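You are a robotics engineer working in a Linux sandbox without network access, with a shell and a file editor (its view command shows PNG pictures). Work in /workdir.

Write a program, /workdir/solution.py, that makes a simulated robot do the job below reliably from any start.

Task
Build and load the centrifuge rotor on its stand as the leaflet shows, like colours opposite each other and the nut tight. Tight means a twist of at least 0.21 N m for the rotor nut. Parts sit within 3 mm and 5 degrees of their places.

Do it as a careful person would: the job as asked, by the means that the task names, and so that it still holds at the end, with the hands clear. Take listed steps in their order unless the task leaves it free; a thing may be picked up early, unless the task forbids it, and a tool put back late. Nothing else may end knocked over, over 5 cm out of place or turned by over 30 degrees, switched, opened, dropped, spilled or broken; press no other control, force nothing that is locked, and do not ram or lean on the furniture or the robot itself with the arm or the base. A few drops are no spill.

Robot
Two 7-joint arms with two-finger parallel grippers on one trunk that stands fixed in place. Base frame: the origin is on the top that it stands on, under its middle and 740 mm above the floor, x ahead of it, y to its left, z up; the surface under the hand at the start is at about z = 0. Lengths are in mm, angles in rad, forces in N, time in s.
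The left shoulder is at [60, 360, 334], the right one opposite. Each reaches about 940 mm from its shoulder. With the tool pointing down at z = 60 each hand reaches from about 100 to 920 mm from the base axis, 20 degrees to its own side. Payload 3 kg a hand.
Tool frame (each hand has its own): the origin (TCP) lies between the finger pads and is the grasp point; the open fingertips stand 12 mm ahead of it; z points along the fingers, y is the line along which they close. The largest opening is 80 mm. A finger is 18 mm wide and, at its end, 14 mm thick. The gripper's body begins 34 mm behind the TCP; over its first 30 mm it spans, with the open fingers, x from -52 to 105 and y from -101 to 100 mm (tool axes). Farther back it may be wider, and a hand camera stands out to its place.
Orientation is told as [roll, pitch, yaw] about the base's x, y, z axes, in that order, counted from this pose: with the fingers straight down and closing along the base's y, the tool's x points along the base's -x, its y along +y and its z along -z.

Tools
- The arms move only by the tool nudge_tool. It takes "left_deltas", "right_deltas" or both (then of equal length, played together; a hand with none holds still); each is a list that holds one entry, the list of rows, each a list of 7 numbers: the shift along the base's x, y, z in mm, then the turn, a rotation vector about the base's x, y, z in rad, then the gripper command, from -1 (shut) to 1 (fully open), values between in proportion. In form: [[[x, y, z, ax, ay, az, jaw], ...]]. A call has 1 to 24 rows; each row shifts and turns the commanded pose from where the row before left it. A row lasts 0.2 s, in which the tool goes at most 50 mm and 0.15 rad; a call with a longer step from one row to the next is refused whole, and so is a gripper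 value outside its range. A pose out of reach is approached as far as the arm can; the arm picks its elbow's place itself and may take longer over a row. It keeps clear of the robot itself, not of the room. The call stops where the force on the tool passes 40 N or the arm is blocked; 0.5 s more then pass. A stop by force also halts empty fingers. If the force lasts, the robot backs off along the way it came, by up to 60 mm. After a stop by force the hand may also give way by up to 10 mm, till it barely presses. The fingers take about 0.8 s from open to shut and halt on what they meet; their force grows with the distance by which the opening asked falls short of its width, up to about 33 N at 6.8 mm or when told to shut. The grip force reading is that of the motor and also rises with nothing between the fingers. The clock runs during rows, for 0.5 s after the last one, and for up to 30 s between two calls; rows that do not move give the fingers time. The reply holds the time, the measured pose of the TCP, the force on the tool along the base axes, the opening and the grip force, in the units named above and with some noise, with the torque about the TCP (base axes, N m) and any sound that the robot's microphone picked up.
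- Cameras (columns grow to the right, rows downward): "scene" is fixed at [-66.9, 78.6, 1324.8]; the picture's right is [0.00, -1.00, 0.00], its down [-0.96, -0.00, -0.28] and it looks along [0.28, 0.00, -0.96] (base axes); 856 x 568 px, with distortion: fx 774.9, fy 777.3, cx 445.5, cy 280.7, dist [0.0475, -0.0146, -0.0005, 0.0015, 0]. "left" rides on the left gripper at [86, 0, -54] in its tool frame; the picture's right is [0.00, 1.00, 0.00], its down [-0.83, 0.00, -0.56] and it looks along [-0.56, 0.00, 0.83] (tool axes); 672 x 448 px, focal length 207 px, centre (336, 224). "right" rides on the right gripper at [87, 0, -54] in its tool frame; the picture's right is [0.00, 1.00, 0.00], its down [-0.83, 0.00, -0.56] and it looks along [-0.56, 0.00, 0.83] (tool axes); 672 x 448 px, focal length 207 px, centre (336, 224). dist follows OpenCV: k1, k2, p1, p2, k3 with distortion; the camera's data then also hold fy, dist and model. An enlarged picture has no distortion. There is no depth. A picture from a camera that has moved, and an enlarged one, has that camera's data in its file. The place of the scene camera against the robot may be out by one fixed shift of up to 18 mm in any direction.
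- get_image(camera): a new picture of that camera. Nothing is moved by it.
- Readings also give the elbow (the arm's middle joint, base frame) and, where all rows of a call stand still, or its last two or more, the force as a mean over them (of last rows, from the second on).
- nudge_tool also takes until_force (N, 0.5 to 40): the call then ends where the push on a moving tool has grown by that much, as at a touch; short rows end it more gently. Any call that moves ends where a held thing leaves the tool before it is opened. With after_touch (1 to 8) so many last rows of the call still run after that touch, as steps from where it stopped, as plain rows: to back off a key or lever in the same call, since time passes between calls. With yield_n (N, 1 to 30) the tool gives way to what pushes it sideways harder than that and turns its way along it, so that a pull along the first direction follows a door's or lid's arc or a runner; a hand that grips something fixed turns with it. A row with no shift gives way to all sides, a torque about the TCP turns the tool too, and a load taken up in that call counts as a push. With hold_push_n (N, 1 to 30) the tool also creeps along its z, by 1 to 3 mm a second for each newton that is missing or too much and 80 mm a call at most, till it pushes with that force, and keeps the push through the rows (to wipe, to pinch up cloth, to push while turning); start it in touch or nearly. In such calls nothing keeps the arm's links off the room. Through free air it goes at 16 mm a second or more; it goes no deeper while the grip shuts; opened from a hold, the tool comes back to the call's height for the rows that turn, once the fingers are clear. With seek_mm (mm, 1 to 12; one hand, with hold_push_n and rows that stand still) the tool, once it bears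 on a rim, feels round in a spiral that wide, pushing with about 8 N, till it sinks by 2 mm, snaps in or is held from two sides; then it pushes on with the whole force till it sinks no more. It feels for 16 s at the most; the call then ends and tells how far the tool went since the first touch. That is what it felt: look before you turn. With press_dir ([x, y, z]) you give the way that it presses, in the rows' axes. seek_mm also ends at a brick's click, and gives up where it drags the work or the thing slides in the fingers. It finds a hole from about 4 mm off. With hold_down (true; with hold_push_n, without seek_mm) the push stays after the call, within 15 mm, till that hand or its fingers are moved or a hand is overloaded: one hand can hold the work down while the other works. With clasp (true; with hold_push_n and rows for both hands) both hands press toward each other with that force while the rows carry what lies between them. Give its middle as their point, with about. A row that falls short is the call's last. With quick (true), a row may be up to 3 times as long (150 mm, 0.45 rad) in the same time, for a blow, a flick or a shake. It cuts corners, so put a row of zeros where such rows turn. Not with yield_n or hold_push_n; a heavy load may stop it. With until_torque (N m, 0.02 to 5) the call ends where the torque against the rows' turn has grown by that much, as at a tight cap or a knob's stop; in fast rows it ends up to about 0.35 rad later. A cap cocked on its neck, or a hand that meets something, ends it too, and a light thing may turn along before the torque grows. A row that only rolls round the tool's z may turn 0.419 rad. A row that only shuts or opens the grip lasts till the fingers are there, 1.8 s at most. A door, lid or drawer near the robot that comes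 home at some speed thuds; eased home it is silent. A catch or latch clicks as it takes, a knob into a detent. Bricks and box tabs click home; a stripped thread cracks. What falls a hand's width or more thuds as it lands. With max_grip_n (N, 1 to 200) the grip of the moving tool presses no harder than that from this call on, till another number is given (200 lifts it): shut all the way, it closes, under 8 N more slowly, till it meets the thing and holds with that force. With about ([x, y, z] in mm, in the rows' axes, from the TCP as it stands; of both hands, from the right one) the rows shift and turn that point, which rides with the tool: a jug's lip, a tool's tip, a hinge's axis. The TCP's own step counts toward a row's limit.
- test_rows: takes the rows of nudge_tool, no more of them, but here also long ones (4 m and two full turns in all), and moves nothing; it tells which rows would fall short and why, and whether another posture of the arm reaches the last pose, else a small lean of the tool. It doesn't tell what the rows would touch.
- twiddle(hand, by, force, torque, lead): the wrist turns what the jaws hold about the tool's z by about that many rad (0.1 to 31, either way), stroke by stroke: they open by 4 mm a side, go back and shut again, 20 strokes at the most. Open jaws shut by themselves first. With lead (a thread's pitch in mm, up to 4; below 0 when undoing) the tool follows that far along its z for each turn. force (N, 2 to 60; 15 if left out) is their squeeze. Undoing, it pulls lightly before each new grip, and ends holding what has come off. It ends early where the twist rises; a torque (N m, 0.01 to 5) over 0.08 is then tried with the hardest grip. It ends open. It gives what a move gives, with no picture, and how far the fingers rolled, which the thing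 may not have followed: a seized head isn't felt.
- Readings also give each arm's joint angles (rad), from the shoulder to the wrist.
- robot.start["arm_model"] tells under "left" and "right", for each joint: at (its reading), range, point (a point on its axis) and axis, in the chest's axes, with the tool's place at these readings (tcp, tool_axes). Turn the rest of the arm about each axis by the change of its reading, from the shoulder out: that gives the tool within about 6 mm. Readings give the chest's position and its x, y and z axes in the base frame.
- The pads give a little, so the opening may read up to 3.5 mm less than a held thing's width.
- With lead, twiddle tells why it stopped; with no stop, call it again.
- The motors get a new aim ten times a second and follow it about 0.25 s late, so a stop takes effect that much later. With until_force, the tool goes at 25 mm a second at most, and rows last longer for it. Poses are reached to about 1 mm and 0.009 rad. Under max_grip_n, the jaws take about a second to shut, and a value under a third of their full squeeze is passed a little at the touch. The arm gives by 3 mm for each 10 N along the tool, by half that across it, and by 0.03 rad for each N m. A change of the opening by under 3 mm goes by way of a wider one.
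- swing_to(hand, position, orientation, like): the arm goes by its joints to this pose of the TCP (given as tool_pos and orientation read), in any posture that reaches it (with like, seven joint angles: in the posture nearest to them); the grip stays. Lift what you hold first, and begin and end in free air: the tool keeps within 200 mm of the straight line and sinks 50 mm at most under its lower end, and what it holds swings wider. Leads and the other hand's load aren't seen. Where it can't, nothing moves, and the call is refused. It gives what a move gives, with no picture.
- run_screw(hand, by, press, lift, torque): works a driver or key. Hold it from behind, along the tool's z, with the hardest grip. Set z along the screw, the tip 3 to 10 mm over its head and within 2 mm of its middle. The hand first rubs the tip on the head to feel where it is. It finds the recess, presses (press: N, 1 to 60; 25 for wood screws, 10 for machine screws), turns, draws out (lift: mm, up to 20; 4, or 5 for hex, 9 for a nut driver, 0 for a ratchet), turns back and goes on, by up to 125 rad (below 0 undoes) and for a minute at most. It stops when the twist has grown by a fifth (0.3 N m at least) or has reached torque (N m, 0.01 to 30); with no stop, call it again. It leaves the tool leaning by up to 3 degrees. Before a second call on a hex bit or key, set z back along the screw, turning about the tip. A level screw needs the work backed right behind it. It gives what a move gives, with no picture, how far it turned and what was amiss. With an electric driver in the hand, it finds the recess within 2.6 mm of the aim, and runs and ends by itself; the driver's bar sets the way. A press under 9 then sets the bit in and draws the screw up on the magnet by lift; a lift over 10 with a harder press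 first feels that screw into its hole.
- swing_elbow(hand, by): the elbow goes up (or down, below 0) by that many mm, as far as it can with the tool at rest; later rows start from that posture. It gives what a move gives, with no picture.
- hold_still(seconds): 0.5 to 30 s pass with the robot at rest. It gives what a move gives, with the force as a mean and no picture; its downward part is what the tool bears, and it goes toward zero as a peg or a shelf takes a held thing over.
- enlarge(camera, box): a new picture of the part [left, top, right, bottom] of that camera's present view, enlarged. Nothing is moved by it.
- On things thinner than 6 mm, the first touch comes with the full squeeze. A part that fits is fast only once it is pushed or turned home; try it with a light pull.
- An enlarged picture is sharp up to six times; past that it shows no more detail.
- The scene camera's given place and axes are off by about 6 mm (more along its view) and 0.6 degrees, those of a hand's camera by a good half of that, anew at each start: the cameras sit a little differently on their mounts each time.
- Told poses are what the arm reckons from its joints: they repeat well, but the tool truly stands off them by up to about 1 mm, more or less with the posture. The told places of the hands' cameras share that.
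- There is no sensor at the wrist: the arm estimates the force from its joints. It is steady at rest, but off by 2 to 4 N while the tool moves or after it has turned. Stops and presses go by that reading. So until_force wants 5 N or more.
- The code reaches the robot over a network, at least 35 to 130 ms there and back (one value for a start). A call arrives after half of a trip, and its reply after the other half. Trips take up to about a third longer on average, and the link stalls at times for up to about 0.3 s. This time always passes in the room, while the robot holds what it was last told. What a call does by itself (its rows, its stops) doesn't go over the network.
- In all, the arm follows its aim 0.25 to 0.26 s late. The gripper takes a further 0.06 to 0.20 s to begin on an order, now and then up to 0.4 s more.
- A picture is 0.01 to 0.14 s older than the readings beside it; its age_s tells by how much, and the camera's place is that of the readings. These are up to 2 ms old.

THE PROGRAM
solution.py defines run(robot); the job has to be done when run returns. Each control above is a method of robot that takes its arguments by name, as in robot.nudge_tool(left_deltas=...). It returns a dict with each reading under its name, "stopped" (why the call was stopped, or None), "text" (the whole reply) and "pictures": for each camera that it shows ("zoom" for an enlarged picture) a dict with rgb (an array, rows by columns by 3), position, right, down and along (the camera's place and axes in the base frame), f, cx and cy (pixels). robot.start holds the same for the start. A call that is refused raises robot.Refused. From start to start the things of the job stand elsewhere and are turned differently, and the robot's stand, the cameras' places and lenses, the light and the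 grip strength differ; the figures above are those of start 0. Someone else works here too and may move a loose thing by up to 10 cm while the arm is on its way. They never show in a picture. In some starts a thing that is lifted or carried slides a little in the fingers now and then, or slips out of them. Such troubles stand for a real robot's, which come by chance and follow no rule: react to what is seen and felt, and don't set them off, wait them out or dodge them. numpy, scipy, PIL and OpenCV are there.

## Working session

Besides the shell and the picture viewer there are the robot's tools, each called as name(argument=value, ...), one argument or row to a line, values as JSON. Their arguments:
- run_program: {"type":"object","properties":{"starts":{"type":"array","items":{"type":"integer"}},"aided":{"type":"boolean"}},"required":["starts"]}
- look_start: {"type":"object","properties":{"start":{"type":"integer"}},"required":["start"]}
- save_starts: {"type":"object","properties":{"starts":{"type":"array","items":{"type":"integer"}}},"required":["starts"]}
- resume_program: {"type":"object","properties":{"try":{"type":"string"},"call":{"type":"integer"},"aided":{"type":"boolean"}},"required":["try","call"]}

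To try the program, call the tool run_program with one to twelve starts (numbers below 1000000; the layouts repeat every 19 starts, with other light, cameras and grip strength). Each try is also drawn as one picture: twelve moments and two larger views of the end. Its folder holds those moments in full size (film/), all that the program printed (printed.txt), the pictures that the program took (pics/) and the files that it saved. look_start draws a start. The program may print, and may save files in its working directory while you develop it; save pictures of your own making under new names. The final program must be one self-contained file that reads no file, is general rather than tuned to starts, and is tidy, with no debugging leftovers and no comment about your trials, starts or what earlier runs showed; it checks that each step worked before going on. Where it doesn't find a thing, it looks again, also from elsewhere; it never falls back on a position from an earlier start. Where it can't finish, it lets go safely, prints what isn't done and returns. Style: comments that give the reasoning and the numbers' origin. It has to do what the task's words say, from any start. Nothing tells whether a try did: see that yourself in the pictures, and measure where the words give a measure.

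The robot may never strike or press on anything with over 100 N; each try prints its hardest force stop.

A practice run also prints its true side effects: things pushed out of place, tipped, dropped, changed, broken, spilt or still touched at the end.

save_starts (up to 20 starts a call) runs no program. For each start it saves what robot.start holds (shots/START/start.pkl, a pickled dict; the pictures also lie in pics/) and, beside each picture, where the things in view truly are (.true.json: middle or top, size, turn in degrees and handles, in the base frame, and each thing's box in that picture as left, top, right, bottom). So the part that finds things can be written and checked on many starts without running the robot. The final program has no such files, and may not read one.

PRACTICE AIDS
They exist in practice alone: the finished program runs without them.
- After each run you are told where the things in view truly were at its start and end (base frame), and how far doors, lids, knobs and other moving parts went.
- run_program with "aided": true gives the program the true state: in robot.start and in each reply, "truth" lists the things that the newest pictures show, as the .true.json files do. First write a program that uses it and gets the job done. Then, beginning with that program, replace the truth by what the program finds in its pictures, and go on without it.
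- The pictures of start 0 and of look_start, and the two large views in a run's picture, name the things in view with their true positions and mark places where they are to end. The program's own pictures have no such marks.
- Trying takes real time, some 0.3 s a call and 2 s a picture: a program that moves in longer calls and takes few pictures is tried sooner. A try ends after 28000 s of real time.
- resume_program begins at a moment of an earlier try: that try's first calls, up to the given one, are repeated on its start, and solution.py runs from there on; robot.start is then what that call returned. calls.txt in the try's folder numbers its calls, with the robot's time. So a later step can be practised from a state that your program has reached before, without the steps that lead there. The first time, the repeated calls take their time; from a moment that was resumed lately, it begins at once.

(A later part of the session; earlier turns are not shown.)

View /workdir/v/a.png

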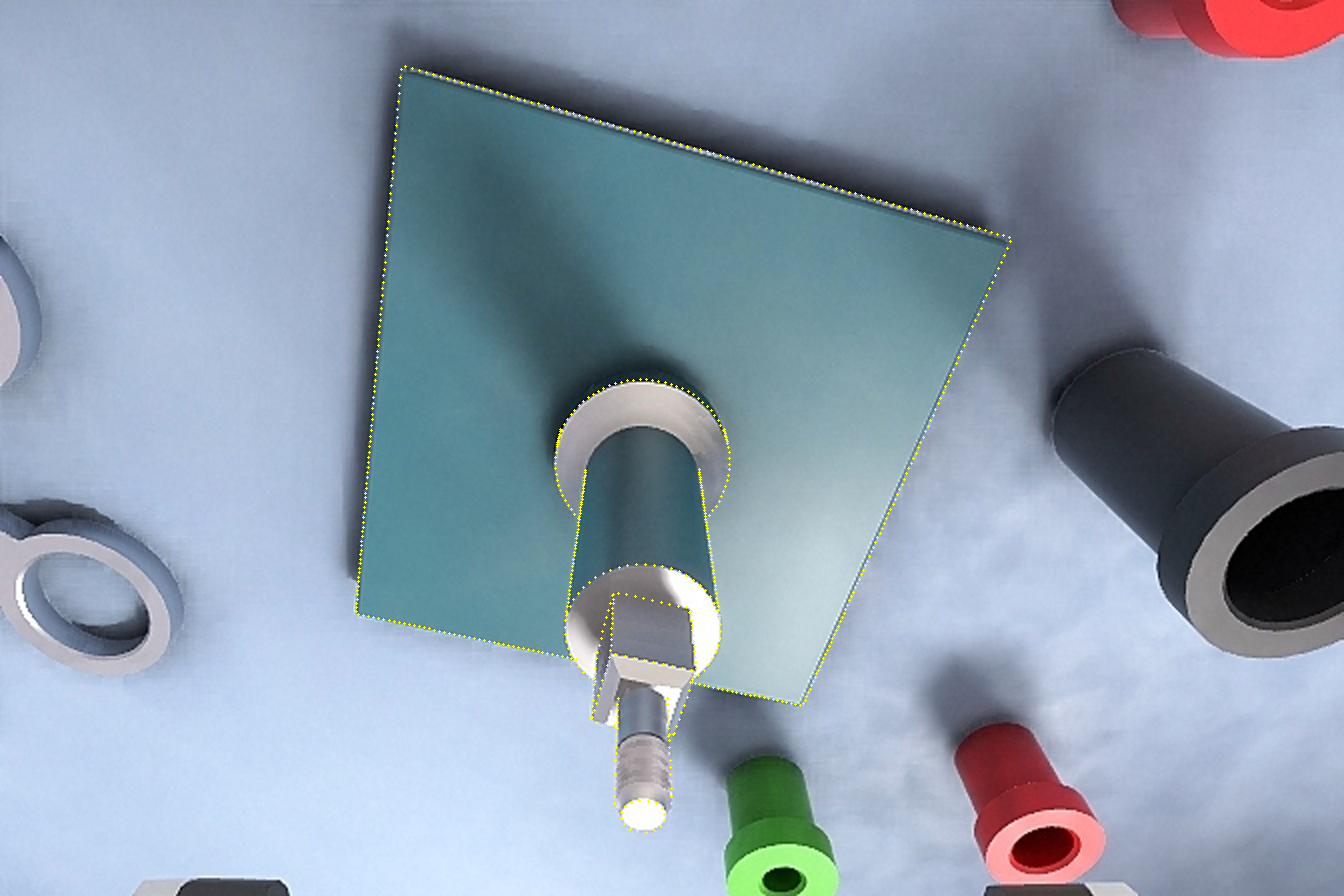

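```bash
cd /workdir; ls; ls src dev runs | head -100; wc -l src/*.py dev/*.py; cat build.sh; cat src/10_head.py src/20_shapes.py
```

```text
__pycache__
build.sh
data
dev
log.txt
mont.py
pics
runs
shots
solution.py
src
start0
v
dev:
70_job_collect.py
90_debug.py
__pycache__
col.py
col2.py
geo.pkl
geo1.py
geo2.py
geo3.py
geo4.py
geo5.py
geo6.py
geo7.py
hand.pkl
k1.py
kin.py
load.py
log.pkl
mountL0.npy
pole.pkl
replay.py
shapes.py
t_dbg.py
t_mask.py
t_spot.py
top.py
vis.py
x.py

runs:
002_start1
003_start2
003_start5
004_start0
005_start0
006_start0
007_start5
008_start5
009_start10
010_start10
011_start0
012_start20
013_start19
013_start21
013_start22
013_start23
013_start24
013_start25
013_start26
013_start27
013_start28
014_start29
014_start30
014_start31
014_start32
014_start33
014_start34
014_start35
014_start36
014_start37
015_start19
016_start19

src:
10_head.py
20_shapes.py
30_vision.py
40_bench.py
45_survey.py
50_arm.py
60_plan.py
70_job.py
    69 src/10_head.py
   178 src/20_shapes.py
   178 src/30_vision.py
    66 src/40_bench.py
   162 src/45_survey.py
   233 src/50_arm.py
   155 src/60_plan.py
   266 src/70_job.py
    64 dev/70_job_collect.py
    59 dev/90_debug.py
    28 dev/col.py
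    16 dev/col2.py
    32 dev/geo1.py
    53 dev/geo2.py
    20 dev/geo3.py
    17 dev/geo4.py
    15 dev/geo5.py
     8 dev/geo6.py
    11 dev/geo7.py
    25 dev/k1.py
    58 dev/kin.py
    12 dev/load.py
    20 dev/replay.py
    12 dev/shapes.py
    10 dev/t_dbg.py
     9 dev/t_mask.py
    20 dev/t_spot.py
    14 dev/top.py
   172 dev/vis.py
    39 dev/x.py
  2021 total
#!/bin/sh
cd /workdir; if [ "$1" = final ]; then cat src/*.py > solution.py; else cat src/*.py dev/90_debug.py $2 > solution.py; fi; python3 -m py_compile solution.py
"""Build and load the centrifuge rotor in the leaflet's order.

The leaflet: yoke on the spindle's square, washer, nut, four buckets, two red adapters opposite
each other, two green adapters, and the two capped tubes in the red adapters.

The hand cameras survey the bench and are calibrated on the rotor stand. Every part is then found
by fitting its drawn outline to enlarged pictures: before it is gripped, in the fingers above its
seat, and again once it is let go. Lengths are in mm, angles in rad, forces in N, all in the base
frame unless a comment says otherwise.
"""
import functools
import itertools

import cv2
import numpy as np
from scipy import ndimage
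from scipy.optimize import least_squares
from scipy.spatial.transform import Rotation

X, Y, UP = np.eye(3)


class Setback(Exception):
    """A step went wrong in a way that a new look and another try may mend."""


def turn(vector):
    """Rotation matrix of a rotation vector (or of a stack of them)."""
    vector = np.asarray(vector, float)
    return Rotation.from_rotvec(vector.reshape(-1, 3)).as_matrix().reshape(*vector.shape, 3)


def turn_between(old, new):
    """Rotation vector that takes the axes `old` to the axes `new`."""
    change = new @ np.swapaxes(old, -1, -2)
    return Rotation.from_matrix(change.reshape(-1, 3, 3)).as_rotvec().reshape(change.shape[:-1])


def apply(matrix, vector):
    return (matrix @ vector[..., None])[..., 0]


def length(v):
    return np.linalg.norm(v, axis=-1)


def unit(v):
    return v / np.maximum(length(v), 1e-9)[..., None]


def bearing(v):
    return np.arctan2(v[..., 1], v[..., 0])


def wrap(angle, period=2 * np.pi):
    return (angle + period / 2) % period - period / 2


def lean(axis):
    """Angle between a direction and straight up."""
    return np.arccos(np.clip(axis[..., 2], -1, 1))


def tool_axes(yaw, pitch=0.0):
    """Axes of a tool that points down, pitched about its closing line and then turned by yaw."""
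    yaw, pitch = np.asarray(yaw, float)[..., None], np.asarray(pitch, float)[..., None]
    return turn(yaw * UP) @ turn(pitch * Y) @ np.diag([-1.0, 1.0, -1.0])


# ------------------------------------------------------------------------------------------------
# Shapes: what the parts look like from a given eye, and how much room they take
# ------------------------------------------------------------------------------------------------

def segment(a, b, pitch):
    """Points and tangents along a straight edge."""
    a, b = np.array(a, float), np.array(b, float)
    count = max(2, int(length(b - a) / pitch))
    return a + np.outer((np.arange(count) + 0.5) / count, b - a), np.tile(unit(b - a), (count, 1))


def rod(a, b, radius, spacing):
    """Balls (x, y, z, radius) strung from a to b."""
    a, b = np.array(a, float), np.array(b, float)
    centres = np.linspace(a, b, int(np.ceil(length(b - a) / spacing)) + 1)
    return np.column_stack([centres, np.full(len(centres), radius)])


class Lathe:
    """A turned solid. profile runs (radius, z) up the outside; `drawn` numbers the corners that show as circles."""
    hollow = False

    def __init__(self, profile, drawn, at=(0, 0)):
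        self.profile, self.drawn, self.at = np.array(profile, float), drawn, np.array([*at, 0.0])
        # The section as a bitmap of 1/8 mm cells, shaved by 1/4 mm so that no face hides its own edge.
        self.low = self.profile[:, 1].min() - 1
        cells = np.round((self.profile - [0, self.low]) * 8).astype(np.int32)
        section = cv2.fillPoly(np.zeros(cells.max(0)[::-1] + 8, np.uint8), [cells], 1)
        self.section = cv2.erode(section, np.ones((5, 5), np.uint8)) > 0

    def holds(self, points):
        p = points - self.at
        column = np.minimum((np.hypot(p[..., 0], p[..., 1]) * 8).astype(int), self.section.shape[1] - 1)
        row = np.clip(((p[..., 2] - self.low) * 8).astype(int), 0, self.section.shape[0] - 1)
        return self.section[row, column]

    def edges(self, eye, pitch):
        for radius, z in self.profile[list(self.drawn)]:
            angle = np.linspace(0, 2 * np.pi, max(16, int(2 * np.pi * radius / pitch)), endpoint=False)
            out = np.column_stack([np.cos(angle), np.sin(angle), 0 * angle])
            yield self.at + radius * out + z * UP, np.cross(UP, out)
        # A rising stretch of the profile shows the two lines where the sight grazes it.
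        eye = eye - self.at
        for (r0, z0), (r1, z1) in zip(self.profile, self.profile[1:]):
            if z1 - z0 > 4:
                cosine = (r0 + (r1 - r0) * (eye[2] - z0) / (z1 - z0)) / length(eye[:2])
                for angle in bearing(eye) + np.arccos(cosine) * np.array([1, -1]) if abs(cosine) < 1 else ():
                    out = np.array([np.cos(angle), np.sin(angle), 0])
                    yield segment(self.at + r0 * out + z0 * UP, self.at + r1 * out + z1 * UP, pitch)


class Block:
    """A box, or with `hollow` a square hole. Its top edges are drawn, with `sides` the upright ones too."""

    def __init__(self, low, high, hollow=False, sides=False):
        self.low, self.high, self.hollow, self.sides = np.array(low, float), np.array(high, float), hollow, sides

    def holds(self, points):
        shave = -0.25 if self.hollow else 0.25
        return np.all((points > self.low + shave) & (points < self.high - shave), -1)

    def edges(self, eye, pitch):
        (x0, y0, z0), (x1, y1, z1) = self.low, self.high
        corners = [(x0, y0), (x1, y0), (x1, y1), (x0, y1)]
        for a, b in zip(corners, corners[1:] + corners[:1]):
            yield segment((*a, z1), (*b, z1), pitch)
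            if self.sides:
                yield segment((*a, z0), (*b, z0), pitch)
                yield segment((*a, z0), (*a, z1), pitch)


class Kind:
    """A kind of part, drawn upright with its foot at the origin.

    radius is that of the round at its top, where it is gripped; bore that of the hole there.
    hold is the height of the TCP in that grip. hull lists cylinders (x, y, radius, z0, z1) that cover it.
    """

    def __init__(self, name, colour, solids, height, radius, bore, hold, hull=None, levels=None, square=False, rest=0):
        self.name, self.colour, self.solids = name, colour, solids
        self.levels, self.square, self.rest = levels or [height], square, rest
        self.height, self.radius, self.bore, self.hold = height, radius, bore, hold
        self.hull = hull or [(0, 0, radius, 0, height)]
        self.reach = max(np.hypot(x, y) + r for x, y, r, _, _ in self.hull + [(0, 0, 100 * (name == "stand"), 0, 0)])


def cup(name, colour, height, radius, shank, foot, bore):
    """Buckets and adapters: a shank with a chamfered foot under a flange 12 mm high."""
    profile = [(0, 0), (shank - foot, 0), (shank, foot), (shank, height - 12), (radius, height - 12),
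               (radius, height), (bore + 1.5, height), (bore, height - 1.5), (bore, 2), (0, 2)]
    return Kind(name, colour, [Lathe(profile, (2, 4, 5, 7))], height, radius, bore, height + 2,
                [(0, 0, shank, 0, height), (0, 0, radius, height - 12, height)], [6, height / 2, height])


# All sizes are measured in enlarged pictures of the kit from several sides. Each hold leaves the
# fingertips just above the face that the part comes to rest on.
RINGS = 63 * np.array([X, Y, -X, -Y])
STAND = Kind("stand", "teal",
             [Block((-70, -70, 0), (70, 70, 11.7)), Block((-7, -7, 100), (7, 7, 119), sides=True),
              Lathe([(0, 11), (22, 11), (22, 23), (14, 30), (14, 100), (0, 100)], (2, 4)),
              Lathe([(0, 119), (4, 119), (4, 144.5), (3, 146), (0, 146)], (3,))], 146, 4, 0, None,
             [(0, 0, 22, 0, 30), (0, 0, 14, 0, 100), (0, 0, 10, 0, 122), (0, 0, 4, 0, 146)], [11], True)
YOKE = Kind("yoke", "grey",
            [Block((-41, -11, 0), (41, 11, 10)), Block((-11, -41, 0), (11, 41, 10)),
             Lathe([(0, 0), (18.8, 0), (18.8, 28), (0, 28)], (2,))]
            + [Lathe([(18.5, 0), (25, 0), (25, 10), (20, 10), (18.5, 8.5)], (2, 4), ring[:2]) for ring in RINGS]
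            + [Block((-7.15, -7.15, 0), (7.15, 7.15, 28), hollow=True)], 28, 19, 7, 25,
            [(0, 0, 19, 0, 28)] + [(*(share * ring[:2]), r, 0, 10) for ring in RINGS for share, r in ((0.5, 14), (1, 25))],
            [10], True)
WASHER = Kind("washer", "gold", [Lathe([(4.5, 0), (17, 0), (17, 8), (4.5, 8)], (1, 2, 3))], 8, 17, 4.5, 13.5)
NUT = Kind("nut", "black", [Lathe([(4.2, 0), (11, 0), (11, 4.6), (14.7, 4.6), (14.7, 16), (4.2, 16)], (3, 4, 5))],
           16, 15, 4.2, 15)
BUCKET = cup("bucket", "black", 85, 22.5, 18, 3, 14.5)
RED = cup("red adapter", "red", 46, 17.5, 14, 1, 9.1)
GREEN = cup("green adapter", "green", 46, 17.5, 14, 1, 6.1)
TUBE = Kind("tube", "purple",
            [Lathe([(0, 0), (2.5, 0), (8.5, 22), (8.5, 108), (11, 108), (11, 119.5), (0, 119.5)], (4, 5))],
            120, 11, 0, 116, [(0, 0, 8.5, 0, 120), (0, 0, 11, 108, 120)], [115], rest=4)


class Part:
    """A thing of some kind at a pose; position is the middle of its foot."""

    def __init__(self, kind, position, axes=np.eye(3)):
        self.kind, self.position, self.axes = kind, np.array(position, float), np.array(axes, float)

    def at(self, points):
        return self.position + np.asarray(points, float) @ self.axes.T

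    @property
    def top(self):
        return self.at(self.kind.height * UP)

    @property
    def yaw(self):
        return bearing(self.axes[:, 0])

    def moved(self, twist, pivot):
        rotation = turn(twist[3:])
        return Part(self.kind, pivot + rotation @ (self.position - pivot) + twist[:3], rotation @ self.axes)

    def holds(self, points):
        p = (points - self.position) @ self.axes
        inside = np.zeros(p.shape[:-1], bool)
        for solid in self.kind.solids:
            inside = inside & ~solid.holds(p) if solid.hollow else inside | solid.holds(p)
        return inside

    def corners(self):
        """Points round the part, to frame a picture of it."""
        reach = self.kind.reach
        return self.at([(reach * np.cos(a), reach * np.sin(a), 0) for a in np.arange(8) * np.pi / 4]
                       + [(self.kind.radius * np.cos(a), self.kind.radius * np.sin(a), self.kind.height)
                          for a in np.arange(8) * np.pi / 4])

    def balls(self):
        """Balls that cover the part, near enough for a check of the way."""
        strings = [rod(self.at((x, y, min(z0 + r / 2, z1))), self.at((x, y, max(z1 - r / 2, z0))), r, r)
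                   if z1 - z0 > r else
                   np.vstack([rod(self.at((x + dx, y + dy, (z0 + z1) / 2)), self.at((x - dx, y - dy, (z0 + z1) / 2)),
                                  (z1 - z0) / 2 + 1, r) for dx, dy in (r - 4) * np.array([(1, 0), (0, 1), (.7, .7), (.7, -.7)])])
                   for x, y, r, z0, z1 in self.kind.hull]
        return np.vstack(strings)

    def outline(self, view, others=(), pitch=1.5):
        """Points and tangents, in the part's own axes, of the edges that show in a view."""
        eye = (view.eye - self.position) @ self.axes
        edges = [edge for solid in self.kind.solids for edge in solid.edges(eye, pitch)]
        points, tangents = (np.vstack(column) for column in zip(*edges))
        world = self.at(points)
        steps = np.concatenate([np.arange(0.4, 6, 0.8), np.arange(6, 180, 2.5)])
        sight = world[:, None] + unit(view.eye - world)[:, None] * steps[:, None]
        shown = view.shows(view.project(world))
        for part in (self, *others):
            shown[shown] = ~part.holds(sight[shown]).any(1)
        return points[shown], tangents[shown]
```

```bash
cd /workdir; cat src/30_vision.py src/40_bench.py
```

```text
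# ------------------------------------------------------------------------------------------------
# Vision: fitting a part's outline to a picture
# ------------------------------------------------------------------------------------------------

def sample(image, pixels):
    """The image's values at (column, row) places, channels last; 0 outside it."""
    flat = pixels.reshape(-1, 2).astype(np.float32)
    padded = np.concatenate([flat, np.zeros((-len(flat) % 1024 or 1024, 2), np.float32)]).reshape(-1, 1024, 2)
    values = cv2.remap(image, np.clip(padded, -9, 9999), None, cv2.INTER_LINEAR)
    values = values.reshape(len(padded) * 1024, -1)
    return values[:len(flat)].reshape(*pixels.shape[:-1], values.shape[1])


class View:
    """A picture with its camera, set right by the camera's error on its mount (shift, turn)."""

    def __init__(self, picture, mount=np.zeros(6)):
        axes = np.column_stack([picture["right"], picture["down"], picture["along"]])
        self.told = np.array(picture["position"], float), Rotation.from_matrix(axes).as_matrix()
        self.rgb, self.f = picture["rgb"], picture["f"]
        self.centre = np.array([picture["cx"], picture["cy"]]) - 0.5  # told from the pixel's corner
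        self.size = np.array(self.rgb.shape[1::-1])
        self.clear = np.pad(np.ones(self.size[::-1] - 6, np.uint8), 3)  # pixels that can be used
        self.fields = {}
        self.remount(mount)

    def remount(self, mount):
        position, axes = self.told
        self.eye, self.axes = position + axes @ mount[:3], axes @ turn(mount[3:])

    def project(self, points):
        seen = (points - self.eye) @ self.axes
        return self.centre + self.f * seen[..., :2] / np.maximum(seen[..., 2:], 1e-3)

    def scale(self, points):
        """Pixels to the mm at these points."""
        return self.f / np.maximum((points - self.eye) @ self.axes[:, 2], 1e-3)

    def shows(self, pixels):
        return sample(self.clear, pixels)[..., 0] > 0

    def across(self, points, tangents):
        """Pixels of edge points, and the edges' normals there."""
        pixels = self.project(points)
        return pixels, unit(self.project(points + 0.1 * tangents) - pixels)[..., ::-1] * [-1, 1]

    def tone(self):
        """Log brightness, so that an edge counts alike in light and shade; the 25 tames noise in black."""
        return cv2.GaussianBlur(np.log(self.rgb.astype(np.float32) + 25), (0, 0), 1.0)

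    def ridges(self):
        """Thin edges as (cos, sin) of twice their normal's angle, weighed by how they stand out of the grain."""
        dx, dy = cv2.Sobel(self.tone, cv2.CV_32F, 1, 0) / 8, cv2.Sobel(self.tone, cv2.CV_32F, 0, 1) / 8
        xx, xy, yy = (dx * dx).sum(-1), (dx * dy).sum(-1), (dy * dy).sum(-1)
        double, strength = np.arctan2(2 * xy, xx - yy), np.sqrt(xx + yy)
        normal = np.stack([np.cos(double / 2), np.sin(double / 2)], -1)
        grid = np.indices(strength.shape)[::-1].transpose(1, 2, 0)
        crest = ((strength >= sample(strength, grid + normal)[..., 0])
                 & (strength > sample(strength, grid - normal)[..., 0]))
        grain = max(np.median(strength), 0.002)
        weight = crest * np.clip((strength - 2 * grain) / (strength + grain), 0, 1)
        return np.stack([weight * np.cos(double), weight * np.sin(double)], -1).astype(np.float32)

    def agreement(self, points, tangents, blur):
        """For each edge point: about 1 on an edge that runs its way, 0 on none, below 0 on one across."""
        if blur not in self.fields:  # scaled so that a line peaks at 1
            self.fields[blur] = cv2.GaussianBlur(self.ridges * self.clear[..., None], (0, 0), blur) * np.float32(2.5 * blur)
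        pixels, normal = self.across(points, tangents)
        found, (nx, ny) = sample(self.fields[blur], pixels), np.moveaxis(normal, -1, 0)
        return np.clip(found[..., 0] * (nx * nx - ny * ny) + found[..., 1] * 2 * nx * ny, -1, 1)

    def snap(self, pixels, normal, reach):
        """The nearest strong edge within about `reach` px along each normal, and its strength."""
        offsets = np.arange(-int(2 * reach) - 3, int(2 * reach) + 4) * 0.5
        line = pixels[:, None] + normal[:, None] * offsets[:, None]
        aside = normal[:, None, ::-1] * [-1.5, 1.5]
        tone = sum(sample(self.tone, line + k * aside) for k in (-1, 0, 1)) / 3
        slope = length(tone[:, 2:] - tone[:, :-2])
        before, here, after, offsets = slope[:, :-2], slope[:, 1:-1], slope[:, 2:], offsets[2:-2]
        merit = np.where((here > before) & (here >= after), np.sqrt(here) * np.exp(-0.7 * (offsets / reach) ** 2), 0)
        best = np.arange(len(pixels)), merit.argmax(1)
        bend = np.minimum(before[best] - 2 * here[best] + after[best], -1e-9)
        found = merit[best] > 0
        shift = np.where(found, offsets[best[1]] + 0.25 * (before[best] - after[best]) / bend, 0)
        return pixels + normal * shift[:, None], np.where(found, here[best], 0)


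def shifts(*vectors):
    """Freedoms of a fit, each as the largest twist (shift, turn) to be expected: these shift."""
    return [np.concatenate([v, np.zeros(3)]) for v in vectors]


def turns(*vectors):
    """Freedoms of a fit that turn about its pivot."""
    return [np.concatenate([np.zeros(3), v]) for v in vectors]


class Marks:
    """Points of a part's outline paired with the edges next to them in one view."""

    def __init__(self, view, part, outline, reach):
        points, tangents = outline
        pixels, self.normal = view.across(part.at(points), tangents @ part.axes.T)
        self.edge, strength = view.snap(pixels, self.normal, reach)
        self.view, self.points, self.soft = view, points, reach / 3
        self.weight = np.clip(strength / 0.05, 0, 1) * view.shows(pixels)  # a slope of 5 % a pixel counts fully

    def misses(self, part, soft=None):
        """Pixels between outline and edges, flattened (Cauchy) so that wrong pairs hardly pull."""
        soft = soft or self.soft
        miss = ((self.view.project(part.at(self.points)) - self.edge) * self.normal).sum(-1)
        return self.weight * np.sign(miss) * soft * np.sqrt(np.log1p((miss / soft) ** 2))


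def search(part, views, freedoms, others, pivot):
    """The pose within the freedoms whose outline agrees best with the views, and how well.

    Rounds of random tries close in on it, while the edges are blurred less and less.
    """
    rng, freedoms, drawn = np.random.default_rng(0), np.array(freedoms), []
    for view in views:
        points, tangents = part.outline(view, others)
        every = len(points) * len(views) // 400 + 1
        if len(points) >= 25:
            drawn.append((view, part.at(points[::every]) - pivot, tangents[::every] @ part.axes.T))
    if not drawn:
        return part, 0.0
    # How many pixels each freedom spans tells how many tries it takes, and how fine they can be.
    spans = np.mean([[length(view.project(pivot + arms + f[:3] + np.cross(f[3:], arms)) - view.project(pivot + arms)).mean()
                      for f in freedoms] for view, arms, _ in drawn], 0) + 1e-3
    volume = np.prod(2 * np.maximum(spans, 2))
    tries = rng.uniform(-1, 1, (int(np.clip(volume, 100, 2500)), len(spans)))
    tries[0] = 0
    blur = max(2.0, round(1.2 * (volume / len(tries)) ** (1 / len(spans))))
    while True:
        twists = tries @ freedoms
        rotation = np.swapaxes(turn(twists[:, 3:]), 1, 2)
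        score = np.hstack([view.agreement(pivot + twists[:, None, :3] + arms @ rotation, tangents @ rotation, blur)
                           for view, arms, tangents in drawn]).mean(1)
        leaders = tries[np.argsort(-score)[:3 * 2 ** min(len(spans) - 1, 3)]]
        if blur <= 1.5:
            return part.moved(leaders[0] @ freedoms, pivot), float(score.max())
        tries = np.repeat(leaders, 24, 0)
        tries += rng.normal(0, 1, tries.shape) * np.minimum(0.7 * blur / spans, 0.3)
        tries, blur = np.clip(np.vstack([leaders, tries]), -1.1, 1.1), max(1.5, blur * 0.65)


def settle(part, view, freedoms, others, pivot, reaches=(4, 3, 2, 2)):
    """Pull the outline onto the nearest edges. A light spring holds what the picture leaves open."""
    outline, amounts, freedoms = part.outline(view, others), np.zeros(len(freedoms)), np.array(freedoms)
    if len(outline[0]) < 10:
        return part
    for reach in reaches:
        marks = Marks(view, part.moved(amounts @ freedoms, pivot), outline, reach)
        amounts = least_squares(lambda a: np.concatenate([marks.misses(part.moved(a @ freedoms, pivot)), 2 * a]),
                                amounts, max_nfev=8).x
    return part.moved(amounts @ freedoms, pivot)


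def likeness(part, view, others=()):
    """How well the picture bears out the part at this pose: 1 if every edge is there, about 0 by chance."""
    points, tangents = part.outline(view, others)
    if len(points) < 10:
        return 0.0
    return float(view.agreement(part.at(points), tangents @ part.axes.T, 1.5).mean())


def fit(part, view, freedoms, others=(), pivot=None, fine=()):
    """The part as the view shows it, and their likeness. Freedoms in `fine` are too small to need a search."""
    pivot = part.top if pivot is None else pivot
    found, _ = search(part, [view], freedoms, others, pivot)
    pivot = found.at((pivot - part.position) @ part.axes)
    found = settle(found, view, [*freedoms, *fine], others, pivot)
    return found, likeness(found, view, others)


# ------------------------------------------------------------------------------------------------
# The bench: what stands where
# ------------------------------------------------------------------------------------------------

def outside(excess):
    """Signed distance from a box or cylinder, given how far a point is past each of its bounds."""
    return length(np.maximum(excess, 0)) + np.minimum(excess.max(-1), 0)


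class Bench:
    """All that an arm must keep clear of, besides the other arm."""

    def __init__(self, start):
        self.stand, self.loose, self.fitted = None, [], []
        # The camera pole on the trunk with its foot and clamp, measured in hand camera pictures,
        # and the scene camera. Cylinders are (middle, axis, radius, half length).
        self.posts = [(np.array([0, 0, 42.0]), UP, 53, 42), (np.array([-18, 0, 700.0]), UP, 20, 620),
                      (np.array(start["pictures"]["scene"]["position"]), UP, 90, 90)]
        self.clamp = (np.array([-26, 0, 96.0]), np.eye(3), np.array([95, 28, 12]))  # (middle, axes, half sizes)
        # Till the survey is done: the kit is under 160 mm high, the leaflet behind it under 270,
        # and a wall may stand 200 mm from the left shoulder.
        self.boxes = [(np.array([350, 0, 0.0]), np.eye(3), np.array([200, 900, 160])),
                      (np.array([700, 0, 0.0]), np.eye(3), np.array([120, 900, 270]))]
        self.walls = np.array([900.0, start["arm_model"]["left"]["point"][0][1] + 200])
        self.rack, self.clutter = [], None

    def of(self, kind):
        return [part for part in self.loose if part.kind is kind]

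    def has_room(self, part):
        """Whether a part can be there at all: its axis must not run through something else."""
        axis = part.at(np.outer([0.2, 0.6, 1], part.kind.height * UP))
        return self.gap(axis, np.zeros(3), table=False) > 0.7 * part.kind.radius or part.kind is TUBE

    def place_rack(self):
        """The tubes' stand, 88 by 48 by 65 mm, is where two tubes are 48 mm apart."""
        feet = [tube.position * (1, 1, 0) for tube in self.of(TUBE)]
        if len(feet) == 2 and abs(length(feet[0] - feet[1]) - 48) < 12:
            self.rack = [(np.mean(feet, 0), turn(bearing(feet[0] - feet[1]) * UP), np.array([45, 25, 66]))]

    def gap(self, centres, radii, without=(), table=True):
        """Least distance between the balls along the last axis of `centres` and the things here."""
        posts, boxes = list(self.posts), [self.clamp, *self.boxes, *self.rack]
        for part in [*self.loose, *self.fitted] + ([self.stand] if self.stand else []):
            if part not in without:
                posts += [(part.at((x, y, (z0 + z1) / 2)), part.axes[:, 2], r, (z1 - z0) / 2)
                          for x, y, r, z0, z1 in part.kind.hull]
        if self.stand:
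            boxes.append((self.stand.position, self.stand.axes, np.array([70, 70, 12])))
        distance = (self.walls - centres[..., :2]).min(-1)
        if table:
            distance = np.minimum(distance, centres[..., 2])
        low, high = centres.reshape(-1, 3).min(0), centres.reshape(-1, 3).max(0)
        for middle, axis, radius, half in posts:
            if length(middle - np.clip(middle, low, high)) < radius + half + radii.max() + 50:
                offset = centres - middle
                along = offset @ axis
                aside = np.sqrt(np.maximum((offset ** 2).sum(-1) - along ** 2, 0))
                distance = np.minimum(distance, outside(np.stack([aside - radius, np.abs(along) - half], -1)))
        for middle, axes, half in boxes:
            distance = np.minimum(distance, outside(np.abs((centres - middle) @ axes) - half))
        if self.clutter is not None:
            distance = np.minimum(distance, self.clutter(centres))
        return (distance - radii).min(-1)
```

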